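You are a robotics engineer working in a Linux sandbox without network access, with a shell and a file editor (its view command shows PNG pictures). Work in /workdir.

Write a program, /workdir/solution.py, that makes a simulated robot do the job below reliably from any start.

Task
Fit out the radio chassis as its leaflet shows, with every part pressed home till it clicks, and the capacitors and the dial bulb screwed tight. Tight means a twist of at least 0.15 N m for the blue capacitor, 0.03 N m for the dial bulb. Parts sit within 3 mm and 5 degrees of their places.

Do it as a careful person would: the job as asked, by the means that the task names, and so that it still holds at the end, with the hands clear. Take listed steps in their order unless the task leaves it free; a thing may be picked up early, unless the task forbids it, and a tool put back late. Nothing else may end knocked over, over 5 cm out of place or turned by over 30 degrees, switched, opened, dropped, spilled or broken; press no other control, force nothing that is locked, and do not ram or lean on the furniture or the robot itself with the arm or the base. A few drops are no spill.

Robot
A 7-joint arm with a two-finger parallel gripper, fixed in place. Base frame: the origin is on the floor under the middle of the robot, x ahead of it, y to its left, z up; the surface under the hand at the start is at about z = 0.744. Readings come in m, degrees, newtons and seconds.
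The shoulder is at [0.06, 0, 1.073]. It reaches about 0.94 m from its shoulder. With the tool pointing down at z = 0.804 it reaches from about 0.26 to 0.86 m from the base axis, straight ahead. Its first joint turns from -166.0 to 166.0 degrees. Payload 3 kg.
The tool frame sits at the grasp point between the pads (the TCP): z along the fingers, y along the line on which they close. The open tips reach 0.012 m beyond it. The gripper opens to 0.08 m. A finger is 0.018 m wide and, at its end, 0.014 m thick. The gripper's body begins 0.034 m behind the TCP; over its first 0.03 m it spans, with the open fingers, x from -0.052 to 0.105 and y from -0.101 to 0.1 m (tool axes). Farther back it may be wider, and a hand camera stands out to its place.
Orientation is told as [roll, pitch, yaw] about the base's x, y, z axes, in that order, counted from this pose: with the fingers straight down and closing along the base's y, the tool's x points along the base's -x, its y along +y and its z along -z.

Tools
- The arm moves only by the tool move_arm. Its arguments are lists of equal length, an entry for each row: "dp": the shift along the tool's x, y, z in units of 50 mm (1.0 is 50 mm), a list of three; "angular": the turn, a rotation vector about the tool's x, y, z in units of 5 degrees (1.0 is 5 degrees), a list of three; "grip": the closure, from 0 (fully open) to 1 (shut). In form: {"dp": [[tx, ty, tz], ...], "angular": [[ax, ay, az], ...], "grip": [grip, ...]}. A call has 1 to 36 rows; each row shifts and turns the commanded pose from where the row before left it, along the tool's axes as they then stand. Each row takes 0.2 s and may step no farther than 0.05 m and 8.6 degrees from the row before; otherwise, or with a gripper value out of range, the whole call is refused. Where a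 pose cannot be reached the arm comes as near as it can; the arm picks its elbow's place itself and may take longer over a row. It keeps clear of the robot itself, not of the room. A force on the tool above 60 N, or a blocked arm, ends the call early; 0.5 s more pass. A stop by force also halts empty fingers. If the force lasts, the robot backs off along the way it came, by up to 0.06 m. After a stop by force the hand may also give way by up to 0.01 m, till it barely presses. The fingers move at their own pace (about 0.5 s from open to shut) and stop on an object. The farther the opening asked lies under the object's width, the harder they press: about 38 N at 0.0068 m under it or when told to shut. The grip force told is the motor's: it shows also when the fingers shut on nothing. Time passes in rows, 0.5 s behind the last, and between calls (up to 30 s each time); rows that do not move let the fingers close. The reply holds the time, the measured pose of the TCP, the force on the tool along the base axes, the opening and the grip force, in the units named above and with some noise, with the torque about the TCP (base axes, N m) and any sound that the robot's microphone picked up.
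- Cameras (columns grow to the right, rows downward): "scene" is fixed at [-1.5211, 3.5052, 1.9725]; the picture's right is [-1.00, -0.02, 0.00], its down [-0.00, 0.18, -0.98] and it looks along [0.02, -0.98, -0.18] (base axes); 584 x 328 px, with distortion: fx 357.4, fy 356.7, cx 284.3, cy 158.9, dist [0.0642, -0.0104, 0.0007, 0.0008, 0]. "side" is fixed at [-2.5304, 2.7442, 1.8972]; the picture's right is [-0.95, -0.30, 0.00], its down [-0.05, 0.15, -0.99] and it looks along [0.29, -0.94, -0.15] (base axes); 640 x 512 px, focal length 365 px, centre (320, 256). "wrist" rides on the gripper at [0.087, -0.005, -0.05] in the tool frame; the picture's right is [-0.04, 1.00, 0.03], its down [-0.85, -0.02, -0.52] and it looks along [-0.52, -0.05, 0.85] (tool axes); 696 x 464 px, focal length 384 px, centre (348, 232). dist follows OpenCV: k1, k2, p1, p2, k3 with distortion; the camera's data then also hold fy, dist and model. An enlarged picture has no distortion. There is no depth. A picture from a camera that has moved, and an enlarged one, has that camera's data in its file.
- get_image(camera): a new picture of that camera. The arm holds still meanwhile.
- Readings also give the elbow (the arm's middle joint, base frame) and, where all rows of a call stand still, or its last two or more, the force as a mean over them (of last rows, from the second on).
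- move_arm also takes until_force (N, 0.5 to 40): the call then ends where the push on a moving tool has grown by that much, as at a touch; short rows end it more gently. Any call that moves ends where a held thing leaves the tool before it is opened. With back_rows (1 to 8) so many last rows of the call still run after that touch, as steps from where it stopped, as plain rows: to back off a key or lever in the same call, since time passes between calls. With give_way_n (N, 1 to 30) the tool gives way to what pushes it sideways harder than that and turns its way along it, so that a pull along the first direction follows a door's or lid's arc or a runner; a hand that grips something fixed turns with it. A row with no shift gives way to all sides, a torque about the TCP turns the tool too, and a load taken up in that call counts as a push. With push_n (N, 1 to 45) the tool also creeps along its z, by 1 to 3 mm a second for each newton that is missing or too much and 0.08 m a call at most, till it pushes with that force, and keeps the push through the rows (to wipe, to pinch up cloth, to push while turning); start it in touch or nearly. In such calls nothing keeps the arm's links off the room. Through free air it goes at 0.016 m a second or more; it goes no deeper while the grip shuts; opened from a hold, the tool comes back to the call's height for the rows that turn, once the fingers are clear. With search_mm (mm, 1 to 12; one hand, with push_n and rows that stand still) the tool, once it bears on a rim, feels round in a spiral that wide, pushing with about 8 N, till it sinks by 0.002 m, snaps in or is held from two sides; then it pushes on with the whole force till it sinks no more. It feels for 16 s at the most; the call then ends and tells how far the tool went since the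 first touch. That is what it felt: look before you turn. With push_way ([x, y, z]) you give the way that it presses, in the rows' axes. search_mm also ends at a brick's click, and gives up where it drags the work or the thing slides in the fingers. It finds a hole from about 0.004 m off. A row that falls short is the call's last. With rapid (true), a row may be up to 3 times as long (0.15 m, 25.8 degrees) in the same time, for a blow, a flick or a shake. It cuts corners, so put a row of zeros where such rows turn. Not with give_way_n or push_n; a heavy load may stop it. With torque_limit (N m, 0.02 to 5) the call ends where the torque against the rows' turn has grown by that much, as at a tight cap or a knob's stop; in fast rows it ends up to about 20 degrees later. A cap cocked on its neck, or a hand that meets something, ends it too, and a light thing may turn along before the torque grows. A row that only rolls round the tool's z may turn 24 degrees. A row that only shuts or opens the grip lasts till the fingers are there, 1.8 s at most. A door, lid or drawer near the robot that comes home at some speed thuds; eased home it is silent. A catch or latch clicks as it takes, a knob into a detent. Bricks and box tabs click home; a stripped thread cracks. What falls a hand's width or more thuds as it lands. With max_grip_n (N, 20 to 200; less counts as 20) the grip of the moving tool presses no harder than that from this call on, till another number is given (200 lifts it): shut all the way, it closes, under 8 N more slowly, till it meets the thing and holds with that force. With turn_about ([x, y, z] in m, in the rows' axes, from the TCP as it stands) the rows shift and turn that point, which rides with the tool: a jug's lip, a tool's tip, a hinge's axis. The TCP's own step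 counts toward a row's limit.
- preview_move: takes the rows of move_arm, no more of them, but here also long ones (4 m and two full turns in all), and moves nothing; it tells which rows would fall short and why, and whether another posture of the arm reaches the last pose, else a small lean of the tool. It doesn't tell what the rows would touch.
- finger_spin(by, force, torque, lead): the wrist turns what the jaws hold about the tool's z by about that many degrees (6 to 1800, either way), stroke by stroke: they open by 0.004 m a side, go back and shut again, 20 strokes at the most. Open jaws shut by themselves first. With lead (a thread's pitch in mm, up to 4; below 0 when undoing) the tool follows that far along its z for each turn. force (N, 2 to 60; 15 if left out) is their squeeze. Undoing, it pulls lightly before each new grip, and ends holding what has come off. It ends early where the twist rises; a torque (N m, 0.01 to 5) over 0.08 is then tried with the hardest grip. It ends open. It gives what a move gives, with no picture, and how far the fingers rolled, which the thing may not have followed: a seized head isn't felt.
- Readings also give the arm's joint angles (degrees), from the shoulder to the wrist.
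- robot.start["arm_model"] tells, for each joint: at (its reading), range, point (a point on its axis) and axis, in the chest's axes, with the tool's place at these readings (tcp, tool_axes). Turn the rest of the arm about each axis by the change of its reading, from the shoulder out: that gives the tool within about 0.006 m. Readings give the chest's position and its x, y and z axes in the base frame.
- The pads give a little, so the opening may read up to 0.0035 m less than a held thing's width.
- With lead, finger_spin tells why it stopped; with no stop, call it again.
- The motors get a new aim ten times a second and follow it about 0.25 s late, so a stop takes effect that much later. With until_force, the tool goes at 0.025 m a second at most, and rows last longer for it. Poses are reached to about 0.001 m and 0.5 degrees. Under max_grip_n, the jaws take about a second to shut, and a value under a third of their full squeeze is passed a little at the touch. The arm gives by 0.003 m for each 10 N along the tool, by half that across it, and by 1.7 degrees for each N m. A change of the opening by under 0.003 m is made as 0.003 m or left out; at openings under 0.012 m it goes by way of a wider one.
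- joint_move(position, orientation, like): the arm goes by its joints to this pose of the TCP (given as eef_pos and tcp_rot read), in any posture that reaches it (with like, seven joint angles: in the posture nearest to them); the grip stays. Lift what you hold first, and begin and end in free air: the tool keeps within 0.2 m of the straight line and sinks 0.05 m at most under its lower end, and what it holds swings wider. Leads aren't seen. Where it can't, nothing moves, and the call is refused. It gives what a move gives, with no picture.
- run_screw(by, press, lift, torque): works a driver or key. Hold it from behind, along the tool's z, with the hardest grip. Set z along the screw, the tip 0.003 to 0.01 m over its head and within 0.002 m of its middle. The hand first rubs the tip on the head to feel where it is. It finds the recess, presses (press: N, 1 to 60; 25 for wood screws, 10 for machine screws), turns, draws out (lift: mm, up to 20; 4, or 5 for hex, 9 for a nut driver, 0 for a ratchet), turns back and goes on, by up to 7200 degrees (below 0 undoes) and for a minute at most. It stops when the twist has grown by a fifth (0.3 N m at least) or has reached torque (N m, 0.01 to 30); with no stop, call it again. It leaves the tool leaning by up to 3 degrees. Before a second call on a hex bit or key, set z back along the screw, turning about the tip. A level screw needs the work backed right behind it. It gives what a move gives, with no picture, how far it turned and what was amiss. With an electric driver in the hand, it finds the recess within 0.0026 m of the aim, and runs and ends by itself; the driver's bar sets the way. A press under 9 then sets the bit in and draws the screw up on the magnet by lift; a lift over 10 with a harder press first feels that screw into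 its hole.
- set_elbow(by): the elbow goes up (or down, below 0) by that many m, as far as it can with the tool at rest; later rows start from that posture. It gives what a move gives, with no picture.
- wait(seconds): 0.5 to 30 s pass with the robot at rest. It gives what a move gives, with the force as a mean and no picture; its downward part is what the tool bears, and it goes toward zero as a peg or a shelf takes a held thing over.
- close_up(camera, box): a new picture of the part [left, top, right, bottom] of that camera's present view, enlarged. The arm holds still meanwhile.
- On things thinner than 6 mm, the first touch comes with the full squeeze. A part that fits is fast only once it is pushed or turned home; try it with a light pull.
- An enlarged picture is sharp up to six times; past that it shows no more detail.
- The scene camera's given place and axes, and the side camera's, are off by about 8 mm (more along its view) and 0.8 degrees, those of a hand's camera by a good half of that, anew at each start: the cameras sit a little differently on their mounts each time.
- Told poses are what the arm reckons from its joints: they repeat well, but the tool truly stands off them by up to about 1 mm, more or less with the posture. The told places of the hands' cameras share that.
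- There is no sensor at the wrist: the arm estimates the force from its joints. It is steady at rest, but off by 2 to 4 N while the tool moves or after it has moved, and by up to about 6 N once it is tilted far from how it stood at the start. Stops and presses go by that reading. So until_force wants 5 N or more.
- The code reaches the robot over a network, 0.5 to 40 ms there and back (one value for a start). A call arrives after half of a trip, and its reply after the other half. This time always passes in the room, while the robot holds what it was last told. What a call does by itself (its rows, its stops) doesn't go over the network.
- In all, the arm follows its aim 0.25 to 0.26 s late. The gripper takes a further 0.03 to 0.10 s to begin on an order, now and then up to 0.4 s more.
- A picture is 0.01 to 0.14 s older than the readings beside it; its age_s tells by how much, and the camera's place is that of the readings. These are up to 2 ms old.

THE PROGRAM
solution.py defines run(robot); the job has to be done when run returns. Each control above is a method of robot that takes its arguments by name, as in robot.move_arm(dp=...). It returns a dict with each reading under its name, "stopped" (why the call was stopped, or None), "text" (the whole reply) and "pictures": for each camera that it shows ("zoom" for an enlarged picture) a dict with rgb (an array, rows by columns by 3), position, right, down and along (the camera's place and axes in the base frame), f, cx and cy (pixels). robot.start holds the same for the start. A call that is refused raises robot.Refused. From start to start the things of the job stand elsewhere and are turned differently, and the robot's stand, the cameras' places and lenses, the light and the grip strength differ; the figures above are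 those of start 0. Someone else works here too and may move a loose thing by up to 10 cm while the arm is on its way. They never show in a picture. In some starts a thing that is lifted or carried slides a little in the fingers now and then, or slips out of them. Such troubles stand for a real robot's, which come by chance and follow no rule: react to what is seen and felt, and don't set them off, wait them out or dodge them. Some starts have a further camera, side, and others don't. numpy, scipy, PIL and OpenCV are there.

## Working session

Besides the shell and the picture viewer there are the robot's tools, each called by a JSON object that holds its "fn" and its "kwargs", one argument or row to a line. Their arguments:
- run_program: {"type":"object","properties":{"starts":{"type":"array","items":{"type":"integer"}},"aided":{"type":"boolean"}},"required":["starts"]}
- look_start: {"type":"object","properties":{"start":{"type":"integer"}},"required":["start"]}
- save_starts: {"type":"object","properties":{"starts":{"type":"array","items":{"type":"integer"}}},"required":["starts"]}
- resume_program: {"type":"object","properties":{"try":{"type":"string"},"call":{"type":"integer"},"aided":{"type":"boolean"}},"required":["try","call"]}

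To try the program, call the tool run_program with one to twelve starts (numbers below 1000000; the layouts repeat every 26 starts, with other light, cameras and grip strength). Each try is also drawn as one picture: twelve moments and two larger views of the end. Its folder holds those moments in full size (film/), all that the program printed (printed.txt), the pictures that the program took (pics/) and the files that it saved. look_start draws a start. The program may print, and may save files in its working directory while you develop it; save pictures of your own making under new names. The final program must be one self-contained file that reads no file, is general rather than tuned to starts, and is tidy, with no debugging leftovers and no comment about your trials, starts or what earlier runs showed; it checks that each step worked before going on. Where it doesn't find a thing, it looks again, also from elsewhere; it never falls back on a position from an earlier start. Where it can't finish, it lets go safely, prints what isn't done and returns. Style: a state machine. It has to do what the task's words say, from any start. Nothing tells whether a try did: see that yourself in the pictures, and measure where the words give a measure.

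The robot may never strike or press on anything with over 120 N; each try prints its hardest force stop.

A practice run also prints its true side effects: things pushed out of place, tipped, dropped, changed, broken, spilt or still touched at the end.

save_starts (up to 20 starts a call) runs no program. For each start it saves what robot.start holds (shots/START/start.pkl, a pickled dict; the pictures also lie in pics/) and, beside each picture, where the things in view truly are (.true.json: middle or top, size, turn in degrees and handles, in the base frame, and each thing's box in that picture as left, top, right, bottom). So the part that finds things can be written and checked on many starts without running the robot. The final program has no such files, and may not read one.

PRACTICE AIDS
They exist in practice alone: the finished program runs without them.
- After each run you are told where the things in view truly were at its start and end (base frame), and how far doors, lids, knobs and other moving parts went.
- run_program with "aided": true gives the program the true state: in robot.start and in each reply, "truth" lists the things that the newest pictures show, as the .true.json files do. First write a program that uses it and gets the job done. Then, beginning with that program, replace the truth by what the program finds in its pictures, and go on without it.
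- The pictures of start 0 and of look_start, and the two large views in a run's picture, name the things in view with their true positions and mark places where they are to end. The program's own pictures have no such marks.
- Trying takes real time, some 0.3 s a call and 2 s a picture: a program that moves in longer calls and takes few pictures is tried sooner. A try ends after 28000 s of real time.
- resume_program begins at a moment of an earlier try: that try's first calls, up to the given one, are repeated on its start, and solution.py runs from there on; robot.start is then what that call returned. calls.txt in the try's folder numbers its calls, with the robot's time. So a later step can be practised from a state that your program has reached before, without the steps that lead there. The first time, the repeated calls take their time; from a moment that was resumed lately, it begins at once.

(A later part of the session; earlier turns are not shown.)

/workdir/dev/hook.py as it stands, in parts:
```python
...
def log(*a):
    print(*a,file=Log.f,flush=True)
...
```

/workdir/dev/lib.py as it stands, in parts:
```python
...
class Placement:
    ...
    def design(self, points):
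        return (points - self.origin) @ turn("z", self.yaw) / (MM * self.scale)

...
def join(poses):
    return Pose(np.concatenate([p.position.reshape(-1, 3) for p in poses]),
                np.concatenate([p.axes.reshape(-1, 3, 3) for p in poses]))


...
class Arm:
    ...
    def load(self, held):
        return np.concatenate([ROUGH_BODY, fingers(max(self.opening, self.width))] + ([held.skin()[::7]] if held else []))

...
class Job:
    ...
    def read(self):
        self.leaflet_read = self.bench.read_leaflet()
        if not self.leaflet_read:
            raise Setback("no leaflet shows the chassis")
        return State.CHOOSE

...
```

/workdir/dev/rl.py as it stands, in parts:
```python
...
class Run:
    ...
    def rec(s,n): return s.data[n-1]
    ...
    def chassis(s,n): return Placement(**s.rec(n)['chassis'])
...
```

```bash
cd /workdir; df -h . | tail -1; du -sh runs/*; grep -n "grasp\|SETBACK\|held " runs/022_start0/log.txt | head -14 | cut -c1-250;  sed -n 5,32p runs/022_start0/log.txt | cut -c1-250
```

```text
/dev/vda        252G  7.1G   75G   9% /
1.5M	runs/020_start18
1.8M	runs/020_start19
5.3M	runs/020_start27
4.9M	runs/020_start29
4.6M	runs/020_start30
4.8M	runs/020_start31
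4.9M	runs/020_start32
4.7M	runs/020_start33
4.8M	runs/020_start34
5.3M	runs/020_start35
4.9M	runs/020_start37
1.5M	runs/020_start39
51M	runs/021_start4
43M	runs/021_start9
2.7G	runs/022_start0
313M	runs/022_start4
143M	runs/022_start7
1004M	runs/022_start9
8:   grasp dial bulb use1 c7.0 skew0 lean35 tw180 along6 roll0 bite3 w12.8 open27
12:   held dial bulb s0.77 tilt 0 (true 1) err [ 0.6 -0.4 -0.5] | prior  [ 0.9  0.1 -0.4] slid 0.4
16:   grasp dial bulb use1 c6.2 skew0 lean45 tw180 along13 roll50 biteinf w12.8 open27
20:   held dial bulb s0.61 tilt 1 (true 1) err [-0.8  0.4 -0.8] | prior  [-0.6  0.3 -0.8] slid 0.2
24:   grasp dial bulb use1 c6.2 skew0 lean45 tw180 along13 roll270 biteinf w12.8 open27
28:   held dial bulb s0.68 tilt 0 (true 0) err [-0.3  0.3 -0.9] | prior  [-0.3  0.5 -0.9] slid 0.3
32:   grasp dial bulb use1 c6.2 skew0 lean45 tw180 along13 roll30 biteinf w12.8 open27
36:   held dial bulb s0.61 tilt 1 (true 1) err [ 0.2 -0.3 -0.3] | prior  [ 0.2 -0.5 -0.2] slid 0.2
40:   grasp dial bulb use1 c6.2 skew0 lean45 tw180 along13 roll120 biteinf w12.8 open27
44:   held dial bulb s0.63 tilt 0 (true 0) err [ 0.3 -0.1 -0.4] | prior  [ 0.4 -0.1 -0.2] slid 0.3
48:   grasp dial bulb use1 c6.2 skew0 lean45 tw180 along13 roll60 biteinf w12.8 open27
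52:   held dial bulb s0.66 tilt 0 (true 0) err [-0.2 -0.4 -0.3] | prior  [ 0.  -0.4 -0.4] slid 0.3
56:   grasp dial bulb use1 c6.2 skew0 lean45 tw180 along13 roll0 biteinf w12.8 open27
60:   held dial bulb s0.61 tilt 0 (true 1) err [ 0.  -0.2 -0.7] | prior  [ 0.1 -0.4 -0.6] slid 0.2
    ['grey valve', 'gold valve', 'red valve']
[161s #122 p40 cpu30] INSPECT dial bulb
   saw dial bulb s0.73 tilt 89 (true 90) err [ 0.9 -0.6 -0.2]
   grasp dial bulb use1 c7.0 skew0 lean35 tw180 along6 roll0 bite3 w12.8 open27
[171s #128 p42 cpu30] PICK dial bulb
   hover dial bulb s0.36 tilt 89 (true 90) err [ 0.7 -0.1 -0.3] | prior dial bulb s0.73 tilt 89 (true 90) err [ 1.1  0.1 -0.5] | width 0.0112
[184s #136 p43 cpu30] SET_DOWN dial bulb
   held dial bulb s0.77 tilt 0 (true 1) err [ 0.6 -0.4 -0.5] | prior  [ 0.9  0.1 -0.4] slid 0.4
      #143 move_arm {'until_force': 7} [382.  244.1 766.9] F [0.2, 1.1, 0.6] T [-0.24, -0.08, 0.06] w 0.0112 | stopped in row 9: UF
[200s #145 p44 cpu30] INSPECT dial bulb
   saw dial bulb s0.71 tilt 0 (true 0) err [0.2 0.4 0.8]
   grasp dial bulb use1 c6.2 skew0 lean45 tw180 along13 roll50 biteinf w12.8 open27
[208s #152 p46 cpu31] PICK dial bulb
   hover dial bulb s0.82 tilt 0 (true 0) err [ 0.2  0.5 -0.9] | prior dial bulb s0.71 tilt 0 (true 0) err [ 0.4  0.4 -0.7] | width 0.0118
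[218s #160 p47 cpu31] SET_DOWN dial bulb
   held dial bulb s0.61 tilt 1 (true 1) err [-0.8  0.4 -0.8] | prior  [-0.6  0.3 -0.8] slid 0.2
      #167 move_arm {'until_force': 7} [376.1 233.2 773.6] F [-0.8, -0.6, 2.0] T [-0.21, -0.2, 0.18] w 0.0118 | stopped in row 8: UF
[228s #169 p48 cpu31] INSPECT dial bulb
   saw dial bulb s0.74 tilt 0 (true 0) err [0.3 0.2 0.8]
   grasp dial bulb use1 c6.2 skew0 lean45 tw180 along13 roll270 biteinf w12.8 open27
[234s #175 p50 cpu32] PICK dial bulb
   hover dial bulb s0.82 tilt 0 (true 0) err [ 0.5  0.3 -0.7] | prior dial bulb s0.74 tilt 0 (true 0) err [ 0.3  0.2 -0.8] | width 0.0117
[244s #183 p51 cpu32] SET_DOWN dial bulb
   held dial bulb s0.68 tilt 0 (true 0) err [-0.3  0.3 -0.9] | prior  [-0.3  0.5 -0.9] slid 0.3
      #190 move_arm {'until_force': 7} [377.4 233.5 773.4] F [-0.3, 0.2, 1.9] T [-0.16, -0.37, 0.05] w 0.0117 | stopped in row 9: UF
[254s #192 p52 cpu32] INSPECT dial bulb
   saw dial bulb s0.72 tilt 0 (true 0) err [0.8 0.3 0.8]
   grasp dial bulb use1 c6.2 skew0 lean45 tw180 along13 roll30 biteinf w12.8 open27
```

```bash
cd /workdir && ls runs/022_start0; rm -rf runs/022_start0/pics runs/020*; for s in 7 4; do echo == $s; grep -B3 "SETBACK" runs/022_start$s/log.txt | grep -v "^--\|RECOVER\|push_n" | sed 's/; the commanded pose is now the measured one//; s/ T \[[^]]*\]//' | grep -v "SETBACK stopped"| cut -c1-200 | head -44; done
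```

```text
calls.txt
film
film.png
log.txt
pics
printed.txt
solution.py
== 7
   hover capacitor s0.63 tilt 90 (true 90) err [ 0.1 -0.9  0.5] | prior capacitor s0.59 tilt 90 (true 90) err [ 0.  -0.4  0.4] | width 0.0252
[463s #293 p71 cpu37] SET_DOWN capacitor
      #295 move_arm {} [480.9 398.1 833.5] F [-2.9, -0.1, 2.4] w 0.0 | stopped in row 3: the held thing left the tool
   held coil s0.68 tilt 4 (true 1) err [-3.2 -0.5  1.5] | prior  [-1.5  0.1 -0.4] slid 4.4
   held coil s0.67 tilt 0 (true 5) err [-3.6 -0.8  1.8] | prior  [-3.2 -0.9  2.1] slid 0.3
      #1008 move_arm {'until_force': 7} [463.3  27.6 815.8] F [-1.4, 0.0, -0.7] w 0.0 | stopped in row 1: the held thing left the tool
   grasp coil use1 c2.8 skew0 lean45 tw0 along17 roll0 bite12 w30.1 open44
[1723s #1099 p231 cpu95] PICK coil
      #1107 move_arm {} [521.2 277.  803.1] F [-1.3, 3.4, -1.0] w 0.0 | stopped in row 4: the held thing left the tool
   !! SETBACK the part does not click [ 0.684 -0.253  0.849] [-19.  38.  -4.  97.   2.  45. -47.]
   !! SETBACK the part does not click [ 0.684 -0.253  0.849] [-19.  38.  -3.  97.   2.  46. -47.]
   !! SETBACK the part does not click [ 0.684 -0.253  0.848] [-18.  38.  -4.  98.   3.  45. -47.]
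   !! SETBACK the part does not click [ 0.684 -0.253  0.848] [-18.  38.  -4.  97.   2.  45. -47.]
   !! SETBACK the part does not click [ 0.682 -0.254  0.847] [-17.  38.  -6.  97.   4.  45. -47.]
   !! SETBACK the part does not click [ 0.683 -0.254  0.847] [-18.  39.  -5.  96.   3.  46. -47.]
   !! SETBACK the part does not click [ 0.683 -0.254  0.847] [-17.  38.  -6.  97.   4.  45. -48.]
   !! SETBACK the part does not click [ 0.684 -0.253  0.847] [-17.  39.  -6.  96.   4.  46. -48.]
== 4
   saw dial bulb s0.79 tilt 87 (true 90) err [0.3 0.5 0. ]
   grasp dial bulb use2 c9.3 skew0 lean0 tw0 along6 roll0 bite4 w13.3 open27
[172s #130 p42 cpu29] PICK dial bulb
   !! SETBACK the fingers shut on nothing [ 0.208 -0.449  0.747] [-64.  29.  -5. 139.  23.  13. -96.]
   hover red valve s0.66 tilt 86 (true 86) err [-0.3  0.2  0.7] | prior red valve s0.61 tilt 86 (true 86) err [-0.5  0.3  0.6] | width 0.022
[938s #515 p111 cpu43] SET_DOWN red valve
      #516 move_arm {} [ 378.8 -163.2  821.7] F [0.3, 1.3, -0.7] w 0.0 | stopped in row 2: the held thing left the tool
   saw glass valve s0.51 tilt 91 (true 90) err [-0.5  0.1 -1.4]
   grasp glass valve use1 c5.1 skew0 lean45 tw0 along16 roll0 bite4 w20.4 open34
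[1033s #588 p125 cpu48] PICK glass valve
   !! SETBACK the place is out of reach [ 0.354 -0.227  0.86 ] [-22.  16. -10. 133. -10.  73. -35.]
   saw glass valve s0.50 tilt 90 (true 90) err [-0.5 -0.  -1. ]
   grasp glass valve use1 c6.7 skew0 lean50 tw0 along-2 roll0 bite7 w20.4 open34
[1042s #595 p127 cpu49] PICK glass valve
   !! SETBACK the place is out of reach [ 0.353 -0.226  0.859] [-23.  16. -10. 133. -10.  73. -35.]
   saw glass valve s0.51 tilt 90 (true 90) err [-0.6  0.2 -0.6]
   grasp glass valve use1 c8.2 skew0 lean35 tw180 along8 roll0 bite4 w20.4 open34
[1156s #680 p142 cpu53] PICK glass valve
   !! SETBACK the place is out of reach [ 0.353 -0.227  0.86 ] [-37.  16.   4. 132. -13.  74. -32.]
   !! SETBACK the part does not click [ 0.554 -0.459  0.827] [-50.  41.   8.  96.  -7.  45.   8.]
   saw coil s0.57 tilt 90 (true 90) err [-0.6  0.3 -0.2]
   grasp coil use1 c3.8 skew0 lean45 tw0 along18 roll0 bite13 w31.4 open45
[1454s #904 p180 cpu62] PICK coil
   !! SETBACK the place is out of reach [ 0.456 -0.1    0.864] [-19.  22.   7. 122.  -7.  81.  27.]
   saw coil s0.54 tilt 90 (true 90) err [-0.7  0.3 -0.2]
   grasp coil use1 c5.7 skew0 lean50 tw0 along3 roll0 bite6 w31.4 open45
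[1464s #911 p182 cpu62] PICK coil
   !! SETBACK the place is out of reach [ 0.456 -0.1    0.865] [-18.  22.   6. 122.  -6.  81.  26.]
   hover coil s0.58 tilt 0 (true 0) err [-0.3  0.9  0.6] | prior coil s0.58 tilt 0 (true 0) err [-0.   0.7  0.8] | width 0.0313
[2034s #1393 p265 cpu78] SET_DOWN coil
      #1394 move_arm {} [ 376.5 -170.6  837.3] F [2.7, 0.6, -3.1] w 0.0 | stopped in row 2: the held thing left the tool
   hover coil s0.59 tilt 0 (true 0) err [-0.2  0.1  0.6] | prior coil s0.53 tilt 0 (true 0) err [-0.1  0.1  0.6] | width 0.031
[2172s #1509 p286 cpu83] SET_DOWN coil
      #1510 move_arm {} [ 375.2 -170.3  837.6] F [-0.8, 0.1, -2.0] w 0.0 | stopped in row 2: the held thing left the tool
   grasp coil use1 c6.2 skew0 lean45 tw180 along18 roll130 biteinf w31.4 open45
[2271s #1594 p302 cpu87] PICK coil
      #1602 move_arm {} [ 376.5 -170.4  818.7] F [0.3, -0.4, -2.0] w 0.0 | stopped in row 4: the held thing left the tool
   hover coil s0.70 tilt 0 (true 0) err [0.2 0.6 1. ] | prior coil s0.57 tilt 0 (true 0) err [0.3 0.6 1.2] | width 0.0307
[2823s #2072 p384 cpu104] SET_DOWN coil
      #2073 move_arm {} [ 375.  -170.   838.8] F [2.4, -2.4, -3.7] w 0.0 | stopped in row 2: the held thing left the tool
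[4411s #3452 p619 cpu151] SET_DOWN coil
   held coil s0.84 tilt 0 (true 0) err [0.4 0.4 0.6] | prior  [0.6 0.2 0.4] slid 0.3
      #3457 move_arm {} [ 375.8 -169.7  808.2] F [2.2, -4.0, 1.2] w 0.0 | stopped in row 4: the held thing left the tool
   grasp coil use1 c6.2 skew0 lean45 tw180 along18 roll70 biteinf w31.4 open45
```

```bash
cd /workdir && grep "grasp " runs/022_start9/log.txt | awk '{print $2,$3,$4}' | sed 's/ c[0-9.]*$//' | uniq -c | awk '{printf "%s ; ", $0}' | tr -s ' '; echo; grep -A16 "INSERT screening can" runs/022_start7/log.txt | head -17 | cut -c1-260;  grep -A14 "INSERT screening can" runs/022_start9/log.txt | head -14 | cut -c1-260
```

```text
 1 dial bulb use2 ; 1 dial bulb use1 ; 1 dial bulb use0 ; 1 fuse use0 ; 1 aerial rod use0 ; 1 capacitor use1 ; 1 capacitor use2 ; 3 capacitor use1 ; 1 capacitor use0 ; 15 capacitor use1 ; 1 capacitor use0 ; 1 gold valve use1 ; 1 gold valve use0 ; 1 grey valve use1 ; 1 grey valve use0 ; 1 red valve use1 ; 1 red valve use2 ; 1 red valve use1 ; 1 red valve use0 ; 333 glass valve use1 ; 1 glass valve use0 ; 270 glass valve use1 ; 1 glass valve use0 ; 1 glass valve use2 ; 1 glass valve use1 ; 1 glass valve use0 ; 1 glass valve use2 ; 1 glass valve use1 ; 1 glass valve use0 ; 1 coil use0 ; 1 coil use2 ; 1 coil use1 ; 1 coil use0 ; 1 screening can use1 ; 1 screening can use0 ; 1 screening can use2 ; 1 screening can use1 ; 1 screening can use0 ; 1 screening can use2 ; 1 screening can use1 ; 1 screening can use0 ; 
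[1879s #1211 p251 cpu99] INSERT screening can
   held screening can s0.50 tilt 1 (true 0) err [ 0.  -0.1 -1.6] | prior  [ 0.3  0.6 -2.4] slid 1.1
   chassis True moved [-0.3  0.3  0.4] 0.04 err [0.7 0.8]
   held screening can s0.48 tilt 0 (true 1) err [-1.  -0.8 -2.1] | prior  [-0.7 -0.7 -1.8] slid 0.3
   chassis True moved [ 0.2  0.1 -0.1] -0.01 err [0.9 0.8]
      #1222 move_arm {'until_force': 7} [ 684.1 -252.8  851.9] F [-1.1, 2.4, -0.9] T [-0.29, -0.28, 0.05] w 0.0292 | stopped in row 15: UF
   short 3.6 aside [ 0.1 -0.3]
[1896s #1222 p253 cpu99] PRESS screening can
      #1223 move_arm {'push_n': 10} [ 683.9 -252.8  849.2] F [-4.8, 2.4, 11.1] T [-0.35, -0.45, -0.04] w 0.0292 | mean force: [-3.46, 2.37, 7.15]
      #1224 move_arm {'push_n': 18} [ 684.4 -252.9  849.2] F [-6.9, 3.0, 18.1] T [-0.26, -0.43, -0.04] w 0.0292 | mean force: [-6.87, 3.14, 16.79]
      #1225 move_arm {'push_n': 26} [ 684.6 -253.1  849.3] F [-8.5, 3.0, 25.0] T [-0.23, -0.3, -0.08] w 0.0292 | mean force: [-8.96, 3.7, 24.25]
      #1226 move_arm {'push_n': 34} [ 684.7 -253.2  849.3] F [-14.6, 5.6, 33.6] T [-0.21, -0.22, -0.08] w 0.0292 | mean force: [-14.3, 5.53, 32.7]
      #1227 move_arm {'push_n': 44} [ 684.5 -253.2  849.3] F [-16.9, 6.9, 44.4] T [0.07, -0.2, -0.06] w 0.0292 | mean force: [-16.39, 6.68, 42.81]
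   !! SETBACK the part does not click [ 0.684 -0.253  0.849] [-19.  38.  -4.  97.   2.  45. -47.]
[1902s #1227 p253 cpu99] RECOVER screening can
      #1229 move_arm {'until_force': 7} [ 684.4 -253.1  849.3] F [-0.8, 1.6, 1.2] T [-0.17, -0.24, -0.22] w 0.0292 | stopped in row 2: UF
[1904s #1229 p253 cpu99] INSERT screening can
[17842s #15131 p2673 cpu822] INSERT screening can
   held screening can s0.52 tilt 1 (true 1) err [-0.2 -0.3  0.2] | prior  [-0.4  0.1  0.9] slid 0.6
   chassis True moved [ 0.4 -0.1 -0. ] 0.06 err [-0.3 -0.4]
   held screening can s0.61 tilt 0 (true 1) err [ 0.1 -0.2  0.5] | prior  [-0.2 -0.2  0.4] slid 0.3
   chassis True moved [-0.3  0.1 -0.1] -0.12 err [-0.6 -0.4]
      #15142 move_arm {'until_force': 7} [540. 169. 845.] F [-1.5, -3.7, -0.9] T [0.7, -0.3, 0.19] w 0.0302 | stopped in row 16: UF
   short 1.3 aside [-0.1 -0. ]
[17859s #15142 p2675 cpu822] PRESS screening can
      #15143 move_arm {'push_n': 10} [540.  168.8 843.8] F [-3.6, -3.9, 9.7] T [0.73, -0.09, 0.11] w 0.0302 | mean force: [-3.29, -4.11, 8.53] / heard: snap
[17864s #15145 p2675 cpu822] CHECK screening can
   chassis True moved [ 0.  -0.   0.1] 0.04 err [-0.6 -0.4]
   check screening can s0.47 tilt 1 (true 0) err [ 0.2 -0.1 -0.3] design [-128.   -63.8   79.7]
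[17865s #15147 p2676 cpu822] INSPECT screening can
   saw screening can s0.71 tilt 90 (true 90) err [-0.   0.3  0.5]
```

```bash
cd /workdir && grep -A42 "1904s #1229" runs/022_start7/log.txt | sed 's/ T \[[^]]*\]//; s/| mean force: \[[^]]*\]//' | grep -v "push_n': \(18\|26\|34\)" | head -22 | cut -c1-200; cat > dev/st.py <<'E'
import re,sys,glob
for d in sorted(sum([glob.glob(f'/workdir/runs/{a}*') for a in sys.argv[1:]],[])):
    t=open(d+'/log.txt').read(); o=[]
    for m in re.finditer(r'\] INSERT (.*)\n((?:   .*\n)*)(?:\[.*\] (?:PRESS|SCREW).*\n((?:   .*\n)*))?',t):
        sh=re.findall(r'short ([-\d.]+)',m[2]); p=m[3] or ''; F=re.findall(r"push_n': (\d+)",p); s2=re.findall(r'short ([-\d.]+)',p); r=re.findall(r'rolled: (\d+)',p)
        o.append(f"{m[1][:5]} {'/'.join(sh)}>{'/'.join(s2)} {'F'+F[-1] if F else ''}{'+'.join(r)}{'!' if 'SETBACK' in m[0] else ''}")
    print(d.split('/')[-1],'; '.join(o))
E
python3 dev/st.py 022; grep -B13 -A12 "does not click" runs/022_start4/log.txt | sed 's/ T \[[^]]*\]//; s/| mean force: \[[^]]*\]//' | grep -v "push_n': \(18\|26\|34\)" | cut -c1-200
```

```text
[1904s #1229 p253 cpu99] INSERT screening can
   held screening can s0.56 tilt 0 (true 1) err [-0.3 -0.8 -1.3] | prior  [-0.1 -0.8 -1.5] slid 0.4
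   chassis True moved [-0.5  0.3  0.1] -0.01 err [0.4 1.1]
   held screening can s0.46 tilt 0 (true 1) err [-0.4  0.  -1.8] | prior  [-0.6 -0.1 -2. ] slid 0.3
   chassis True moved [ 0.2 -0.4 -0.1] -0.07 err [0.6 0.7]
      #1239 move_arm {'until_force': 7} [ 683.6 -253.4  852. ] F [-1.1, 1.1, 0.9] w 0.0292 | stopped in row 16: UF
   short 3.5 aside [ 0.  -0.8]
[1918s #1239 p255 cpu100] PRESS screening can
      #1240 move_arm {'push_n': 10} [ 684.1 -252.9  848.9] F [-2.4, 1.8, 7.7] w 0.0292 
      #1244 move_arm {'push_n': 44} [ 684.4 -253.4  848.8] F [-16.8, 5.7, 44.4] w 0.0292 
   !! SETBACK the part does not click [ 0.684 -0.253  0.849] [-19.  38.  -3.  97.   2.  46. -47.]
[1925s #1244 p255 cpu100] RECOVER screening can
      #1246 move_arm {'until_force': 7} [ 684.1 -253.4  848.7] F [0.0, 2.1, 3.4] w 0.0292 | stopped in row 2: UF
[1926s #1246 p255 cpu100] SET_DOWN screening can
   held screening can s0.53 tilt 0 (true 1) err [-0.3 -0.4 -0.7] | prior  [-0.1  0.1 -0.2] slid 0.6
      #1253 move_arm {'until_force': 7} [ 439.6 -140.4  805.8] F [-3.5, 1.7, 6.2] w 0.0292 | stopped in row 8: UF
[1940s #1255 p256 cpu100] INSPECT screening can
   saw screening can s0.32 tilt 0 (true 0) err [ 0.7 -0.   0.9]
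   grasp screening can use0 c0.7 skew0 lean90 tw0 along25 roll0 biteinf w30.1 open44
[1948s #1261 p258 cpu101] PICK screening can
   hover screening can s0.22 tilt 0 (true 0) err [-0.6  0.2 -0.9] | prior screening can s0.32 tilt 0 (true 0) err [-0.6  0.2 -0.9] | width 0.0296
[1958s #1269 p259 cpu101] INSERT screening can
022_start0 
022_start4 dial  3.8> 776; fuse 1.6> F10; aeria 0.6> ; capac 4.9> 1030+184; capac 5.2> 990+209; grey  4.8> F18; gold  5.4> F18; red v 6.4> F18; glass 5.4> F18; glass 6.3> F44!; glass 6.2> F18; glass 8.6> F18; coil 1.0> F34
022_start7 dial  3.5> 890; fuse 5.4> F18; aeria 1.3> ; capac 3.8> 999; capac 6.0> 1060+114; grey  6.5> F18; gold  5.9> F18; red v 6.3> F18; glass 6.6> F18; glass 3.8> F18; glass 7.0> F18; coil 1.1> F10; coil 1.1> F10; scree 3.6> F44!; scree 3.5> F44!; scree 3.2> F44!; scree 0.3> F44!; scree 7.1> F26!; scree 0.2> F44!; scree 3.4> F44!; scree 0.9> F44!
022_start9 dial  3.7> 802; fuse 4.5> F10; aeria 0.7> F18; capac 3.3> 899; capac 3.6> 904; gold  6.1> F18; grey  7.0> F18; red v 3.4> F18; glass 6.4> F18; glass 7.4> F18; glass 6.3> F10; coil 1.3> F26; coil 1.4> F26; scree 1.3> F10; scree 1.8> F10; scree 1.5> F26
[1240s #741 p152 cpu55] INSERT glass valve
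   held glass valve s0.62 tilt 0 (true 1) err [0.  0.3 0.2] | prior  [0.1 0.2 0.1] slid 0.3
   chassis True moved [ 0.1 -0.1  0. ] -0.04 err [0.5 1.1]
   held glass valve s0.41 tilt 3 (true 1) err [-2.9  0.5  1.7] | prior  [ 0.5  0.4 -0. ] slid 5.5
   chassis True moved [-0.1  0.1 -0.1] 0.0 err [0.4 1.2]
      #752 move_arm {'until_force': 7} [ 545.9 -450.3  833.2] F [1.3, -1.1, 0.6] w 0.0189 | stopped in row 10: UF
   short 6.3 aside [ 0.6 -0.2]
[1256s #752 p154 cpu56] PRESS glass valve
      #753 move_arm {'push_n': 10} [ 546.1 -450.6  833.1] F [0.9, 0.5, 10.1] w 0.0189 
      #757 move_arm {'push_n': 44} [ 554.  -459.1  826.7] F [15.0, -12.2, 39.0] w 0.0189 
   !! SETBACK the part does not click [ 0.554 -0.459  0.827] [-50.  41.   8.  96.  -7.  45.   8.]
[1262s #757 p154 cpu56] RECOVER glass valve
      #759 move_arm {'until_force': 7} [ 553.5 -458.6  826.5] F [2.4, -0.8, 0.9] w 0.0189 | stopped in row 3: UF
[1264s #759 p154 cpu56] INSERT glass valve
   held glass valve s0.44 tilt 3 (true 21) err [-1.8 -0.1  2.7] | prior  [-6.2 -0.2  4.8] slid 6.3
   chassis True moved [-0.1  0.1 -0. ] 0.02 err [0.3 1.3]
   held glass valve s0.56 tilt 13 (true 18) err [-0.4  0.9  1.3] | prior  [-1.7  0.7  2.5] slid 8.3
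   chassis True moved [0.1 0.2 0.2] -0.03 err [0.4 1.5]
   held glass valve s0.78 tilt 5 (true 5) err [-1.4  0.3  1.2] | prior  [-1.5 -0.2  0.7] slid 2.4
   chassis True moved [-0.4 -0.6  0.1] -0.07 err [0.  0.9]
   held glass valve s0.76 tilt 0 (true 1) err [-1.5 -0.3  0.9] | prior  [-1.3 -0.1  0.8] slid 0.2
   chassis True moved [ 0.3 -0.3  0. ] 0.03 err [0.4 0.6]
      #777 move_arm {'until_force': 7} [ 547.3 -455.8  829.1] F [1.6, -1.2, 1.0] w 0.0189 | stopped in row 10: UF
```

```bash
cd /workdir && export OMP_NUM_THREADS=1; grep "finger_spin" runs/022_start4/log.txt | tail -2 | cut -c1-420; cd dev; python3 - <<'E'
from rl import *
R=Run('022_start7')
for r in R.data[250:]:
    if r['state']=='insert':
        t=min([t for t in r['truth'] if t['name']=='screening can'],key=lambda t:np.linalg.norm(r['p']-t['centre'])); print((r['pic'],t['yaw'],t['tilt']),end=' ')
print()
c=R.chassis(len(R.data))
for t in R.rec(253)['truth']+R.data[-1]['truth']:
    if 'glass' in t['name'] or 'can' in t['name']: print(t['name'],c.design(np.array(t['centre'])).round(1),t['foot_top_z'],t['size'],t['tilt'])
for x in pickle.load(open('/workdir/data/hand/a.pkl','rb')):
    if x['tag']=='left': print([(t['yaw'],t['foot_top_z']) for t in x['truth'] if 'can' in t['name'] and t['tilt']<5])
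E
cd ..; grep -A4 "PRESS \(screening can\|coil\)" runs/022_start9/log.txt | grep push_n | sed 's/| mean force: \[[^]]*\]//' | cut -c1-200; python3 dev/rl.py 022_start7 252 253 022_start4 153 154
```

```text
      #383 finger_spin {'by': 1400, 'lead': 1.5, 'force': 20, 'torque': 0.2} [ 579.5 -313.7  840.7] F [0.5, -0.5, 0.4] T [-0.14, 0.22, 0.05] w 0.0418 | mean force: [0.67, -0.53, 0.59] / fingers rolled: 990.0 / strokes: 7
      #384 finger_spin {'by': 1400, 'lead': 1.5, 'force': 20, 'torque': 0.2} [ 580.1 -313.3  839.5] F [1.0, 0.1, 0.9] T [-0.11, 0.07, 0.04] w 0.0422 | mean force: [1.22, 0.25, 0.89] / fingers rolled: 209.0 / strokes: 5 / stopped: the twist at the wrist rose to the torque asked for
(252, -53.0, 0) (253, -52.0, 1) (254, -53.0, 1) (255, -52.0, 1) (260, -30.0, 1) (261, -30.0, 1) (262, -29.0, 0) (263, -29.0, 1) (268, -24.0, 0) (269, -24.0, 1) (270, -24.0, 1) (271, -23.0, 0) (272, -24.0, 1) (273, -24.0, 1) (278, -22.0, 0) (279, -22.0, 1) (280, -22.0, 1) (281, -22.0, 1) 
small glass valve [127.5 -64.7  77.3] [0.792, 0.848] [0.02, 0.02, 0.056] 1
small glass valve [-129.   -63.8   77.3] [0.792, 0.848] [0.02, 0.02, 0.056] 0
small glass valve [ -0.9 -63.7  77.3] [0.791, 0.849] [0.02, 0.02, 0.056] 1
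screening can [-127.8  -64.7  102.8] [0.812, 0.877] [0.031, 0.031, 0.064] 1
small glass valve [127.5 -64.7  77.3] [0.792, 0.848] [0.02, 0.02, 0.056] 1
small glass valve [-129.   -63.8   77.3] [0.792, 0.848] [0.02, 0.02, 0.056] 0
small glass valve [ -1.  -62.7  77.3] [0.791, 0.849] [0.02, 0.02, 0.056] 1
screening can [-127.1  -62.4  101.7] [0.81, 0.875] [0.031, 0.031, 0.064] 1
[]
[]
[(135.0, [0.787, 0.851])]
[]
      #15002 move_arm {'push_n': 10} [551.5 109.6 843.9] F [-5.2, -2.1, 9.9] T [0.67, -0.12, 0.0] w 0.0296 
      #15003 move_arm {'push_n': 18} [551.6 109.6 843.9] F [-7.1, -2.8, 16.4] T [0.66, -0.01, 0.01] w 0.0296 
      #15004 move_arm {'push_n': 26} [551.1 109.7 842.7] F [-10.8, -3.3, 23.3] T [0.47, 0.05, 0.07] w 0.0296  / heard: snap
      #15081 move_arm {'push_n': 10} [571.9  -9.4 844.4] F [-3.8, -1.1, 10.2] T [0.6, -0.13, 0.13] w 0.03 
      #15082 move_arm {'push_n': 18} [572.   -9.3 844.3] F [-6.7, -0.8, 18.8] T [0.6, -0.01, 0.12] w 0.03 
      #15083 move_arm {'push_n': 26} [571.5  -9.2 843.1] F [-12.2, -1.8, 25.9] T [0.79, -0.03, 0.14] w 0.03  / heard: snap
      #15143 move_arm {'push_n': 10} [540.  168.8 843.8] F [-3.6, -3.9, 9.7] T [0.73, -0.09, 0.11] w 0.0302  / heard: snap
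      #15221 move_arm {'push_n': 10} [561.2  50.2 844.5] F [-2.5, -3.8, 8.0] T [0.7, 0.0, 0.18] w 0.0293  / heard: snap
      #15297 move_arm {'push_n': 10} [583.4 -68.5 845.3] F [-2.0, -4.1, 8.9] T [0.67, -0.11, 0.2] w 0.0293 
      #15298 move_arm {'push_n': 18} [583.9 -68.7 845.1] F [-4.1, -3.6, 17.7] T [0.69, 0.09, 0.23] w 0.0293 
      #15299 move_arm {'push_n': 26} [582.9 -68.7 844. ] F [-12.2, -4.1, 27.6] T [0.53, -0.03, 0.13] w 0.0295  / heard: snap
```

View /workdir/pics/m.png

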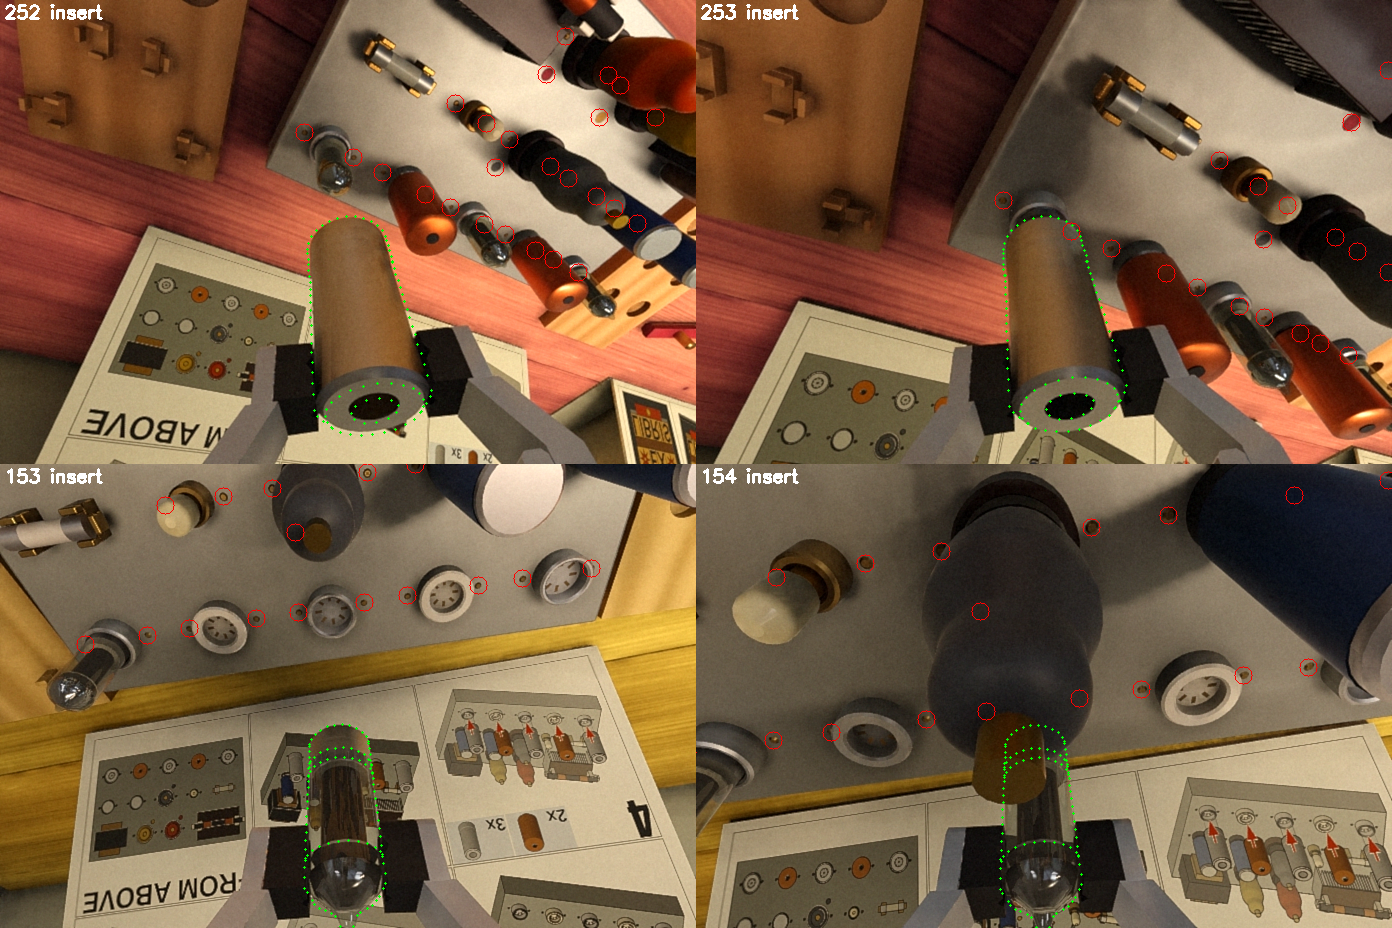

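```bash
cd /workdir && wc -l src/*.py dev/*.py && cat dev/hook.py && cat dev/build.sh && cat dev/ed.py
```

```text
    95 src/00_head.py
   147 src/10_view.py
    88 src/20_chassis.py
   120 src/25_room.py
   228 src/30_parts.py
    74 src/40_scene.py
   154 src/42_search.py
   307 src/50_arm.py
   192 src/60_plan.py
   185 src/70_bench.py
   291 src/80_job.py
    85 dev/base.py
     9 dev/chk.py
     9 dev/ed.py
    73 dev/hook.py
    15 dev/leaf.py
    21 dev/leaf2.py
  1901 dev/lib.py
    14 dev/mont.py
    15 dev/p1.py
    16 dev/p2.py
    41 dev/p3.py
    16 dev/p4.py
     5 dev/p5.py
    62 dev/ph.py
    62 dev/q1.py
    39 dev/r1.py
    35 dev/rl.py
     7 dev/st.py
    13 dev/t1.py
    17 dev/t10.py
    26 dev/t11.py
     7 dev/t12.py
    31 dev/t13.py
    16 dev/t14.py
    14 dev/t15.py
    19 dev/t16.py
     7 dev/t17.py
    13 dev/t18.py
    27 dev/t19.py
    17 dev/t2.py
     9 dev/t20.py
    27 dev/t21.py
    27 dev/t22.py
    17 dev/t23.py
    22 dev/t24.py
     9 dev/t25.py
    17 dev/t3.py
    15 dev/t4.py
    13 dev/t5.py
    11 dev/t6.py
    20 dev/t7.py
    10 dev/t8.py
     9 dev/t9.py
    19 dev/t_cal.py
    49 dev/util.py
  4787 total
import pickle, time, sys, os
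np.set_printoptions(suppress=True,linewidth=200,precision=3,legacy='1.25')
cv2.setNumThreads(1)
NAMES={'dial bulb':'dial bulb','white fuse':'fuse','black aerial rod':'aerial rod','red valve':'red valve','gold valve':'gold valve','grey valve':'grey valve','blue capacitor':'capacitor','small glass valve':'glass valve','copper coil':'coil','screening can':'screening can'}
class Log:
    f=None; truth=[]; pics=0; calls=0; clock=0; data=[]; state=''; tool=None
def log(*a):
    print(*a,file=Log.f,flush=True)
def plain(p): return p and (p.kind.name,p.centre,p.axis,p.score)
def true_of(p):
    T=[t for t in Log.truth if NAMES.get(t['name'])==p.kind.name]
    return min(T,key=lambda t:np.linalg.norm(p.centre-t['centre'])) if T else None
def err(p,axes=np.eye(3)):
    t=true_of(p); return f"{p.kind.name} s{p.score:.2f} tilt {angle_between(p.axis,UP):.0f}"+(f" (true {t['tilt']}) err {((p.centre-t['centre'])@axes*1000).round(1)}" if t else f' at {p.centre}')
class Proxy:
    def __init__(s,r): s.r=r; s.start=r.start; s.Refused=r.Refused
    def __getattr__(s,n):
        def f(**k):
            d=getattr(s.r,n)(**k); Log.calls+=1; Log.clock=d.get('clock',Log.clock)
            if n=='get_image': Log.pics+=1; Log.truth=d.get('truth') or []
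            else:
                extra=[l for l in d['text'].split('\n') if l and not l.startswith(('clock','eef_pos','tcp_rot','ft_force','wrist_torque','grip_width','finger_force','joint angles','elbow','chest','joints allow'))]
                if d['stopped'] or 'push_n' in k or n=='finger_spin' or any('heard' in l or 'reach' in l or 'short' in l for l in extra):
                    log(f'      #{Log.calls}',n,{a:b for a,b in k.items() if a not in('dp','angular','grip','push_way')},np.array(d['eef_pos'])*1000,'F',d['ft_force'],'T',d['wrist_torque'],'w',d['grip_width'],'|',' / '.join(extra).replace("the force on the tool changed by as much as was asked; the commanded pose now lies on the row's line, as far along as the tool got",'UF')[:400])
            return d
        return f
def hook(job):
    import types
    bench,arm=job.bench,job.arm
    def wrap(name):
        f=getattr(job,name)
        def g():
            Log.state=name
            if name!='choose': log(f'[{Log.clock:.0f}s #{Log.calls} p{Log.pics} cpu{time.process_time():.0f}] {name.upper()}',job.seat and job.seat.name)
            try: r=f()
            except Setback as e: log('   !! SETBACK',e,arm.pose.position,np.degrees(arm.joints).round()); raise
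            if name=='choose' and r is State.PICK:
                plan_grasp(arm,bench.scene,job.part,job.failed_grasps); d=plan_grasp.debug
                log(f'   grasp {job.part.kind.name} use{job.grasp.use} c{job.grasp.cost:.1f} skew{d[1]:.0f} lean{d[2]:.0f} tw{d[3]:.0f} along{d[4]*1000:.0f} roll{d[8]:.0f} bite{d[9]*1000:.0f} w{job.grasp.width*1000:.1f} open{job.grasp.opening*1000:.0f}')
            if name in('inspect','search'):
                for p in bench.just_seen: log('   saw',err(p))
            if name in('inspect','search','survey') and bench.missing(): log('   MISSING',dict(bench.missing()))
            if name=='survey': log('   found',[(p.kind.name,round(p.score,2)) for p in bench.loose],'scale',bench.chassis.scale)
            if name=='read': log('   ',[s.name for s in bench.seats[5:8]])
            if name=='pick' and hasattr(job,'debug_seen'): log('   hover',err(job.debug_seen,arm.pose.axes),'| prior',err(job.part,arm.pose.axes),'| width',arm.width)
            if name=='check': log('   check',err(job.debug_seen),'design',bench.chassis.design(job.debug_seen.centre).round(1))
            if name in('insert','press') and job.held: log(f'   short {job.short_of_seat()*1000:.1f} aside',((arm.pose.position-job.seating.pose.position)*1000).round(1)[:2])
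            return r
        setattr(job,name,g)
    for s in State:
        if s is not State.DONE: wrap(s.name.lower())
    shoot=bench.camera.shoot
    def shoot2():
        v=shoot()
        Log.data.append(dict(pic=Log.pics,call=Log.calls,state=Log.state,p=arm.pose.position,R=arm.pose.axes,w=arm.width,q=arm.joints,truth=Log.truth,held=plain(job.held),part=plain(job.part),seat=job.seat and vars(job.seat).copy(),chassis=bench.chassis and vars(bench.chassis).copy(),err=bench.camera.mount_error,white=bench.white,loose=[plain(p) for p in bench.loose],done=[s.done for s in bench.seats],names=[s.name for s in bench.seats],
            table=bench.table and (vars(bench.table.frame),bench.table.low,bench.table.high),cards=[vars(k) for k in bench.cards],holders=[vars(h.frame) for h in bench.holders]))
        return v
    bench.camera.shoot=shoot2
    lah=job.look_at_held
    def lah2():
        before=arm.pose.to_world(job.held); r=lah(); log('   held',err(arm.pose.to_world(job.held),arm.pose.axes),'| prior',err(before,arm.pose.axes).split('err')[-1],f'slid {r[1]*1000:.1f}'); return r
    job.look_at_held=lah2
    tc=bench.track_chassis
    def tc2(views):
        c=bench.chassis; r=tc(views); T=[t for t in Log.truth if 'chassis' in t['name']]
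        log('   chassis',r,'moved',((bench.chassis.origin-c.origin)*1000).round(1),round(bench.chassis.yaw-c.yaw,2),'err',T and ((bench.chassis.origin-T[0]['centre'])[:2]*1000).round(1)); return r
    bench.track_chassis=tc2
def run(robot):
    Log.f=open('log.txt','w'); job=Job(Proxy(robot)); hook(job)
    try: job.run()
    finally:
        log(f'[{Log.clock:.0f}s #{Log.calls} p{Log.pics} cpu{time.process_time():.0f}] END',[s.name for s in job.bench.seats if not s.done])
        pickle.dump(dict(data=Log.data,start={k:v for k,v in robot.start.items() if k!='pictures'}),open('log.pkl','wb'))
#!/bin/bash
# usage: build.sh [extra files]; writes dev/lib.py and solution.py
cd /workdir; python3 - "$@" <<'P'
import glob,sys
s='\n\n\n'.join(open(f).read().strip('\n') for f in sorted(glob.glob('src/*.py')))+'\n'
open('dev/lib.py','w').write(s)
if sys.argv[1:]!=['-']: open('solution.py','w').write(s+''.join('\n\n'+open(f).read() for f in sys.argv[1:]))
P
import re
def sub(f,a,b,n=1):
    f='/workdir/'+(f if '/' in f else 'src/'+f); s=open(f).read(); assert a in s,(f,a); open(f,'w').write(s.replace(a,b,n))
def put(f,code):
    """replace the def/class with the same name and indent"""
    f='/workdir/'+(f if '/' in f else 'src/'+f); s=open(f).read(); code=code.strip('\n')+'\n'
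    m=re.match(r'( *)(def|class) (\w+)',code); ind=m.group(1)
    r=re.search(rf'^{ind}{m.group(2)} {m.group(3)}\b.*\n(?:(?:\n*{ind} +\S.*\n))*',s,re.M); assert r,(f,m.group(3))
    open(f,'w').write(s[:r.start()]+code+s[r.end():])
```

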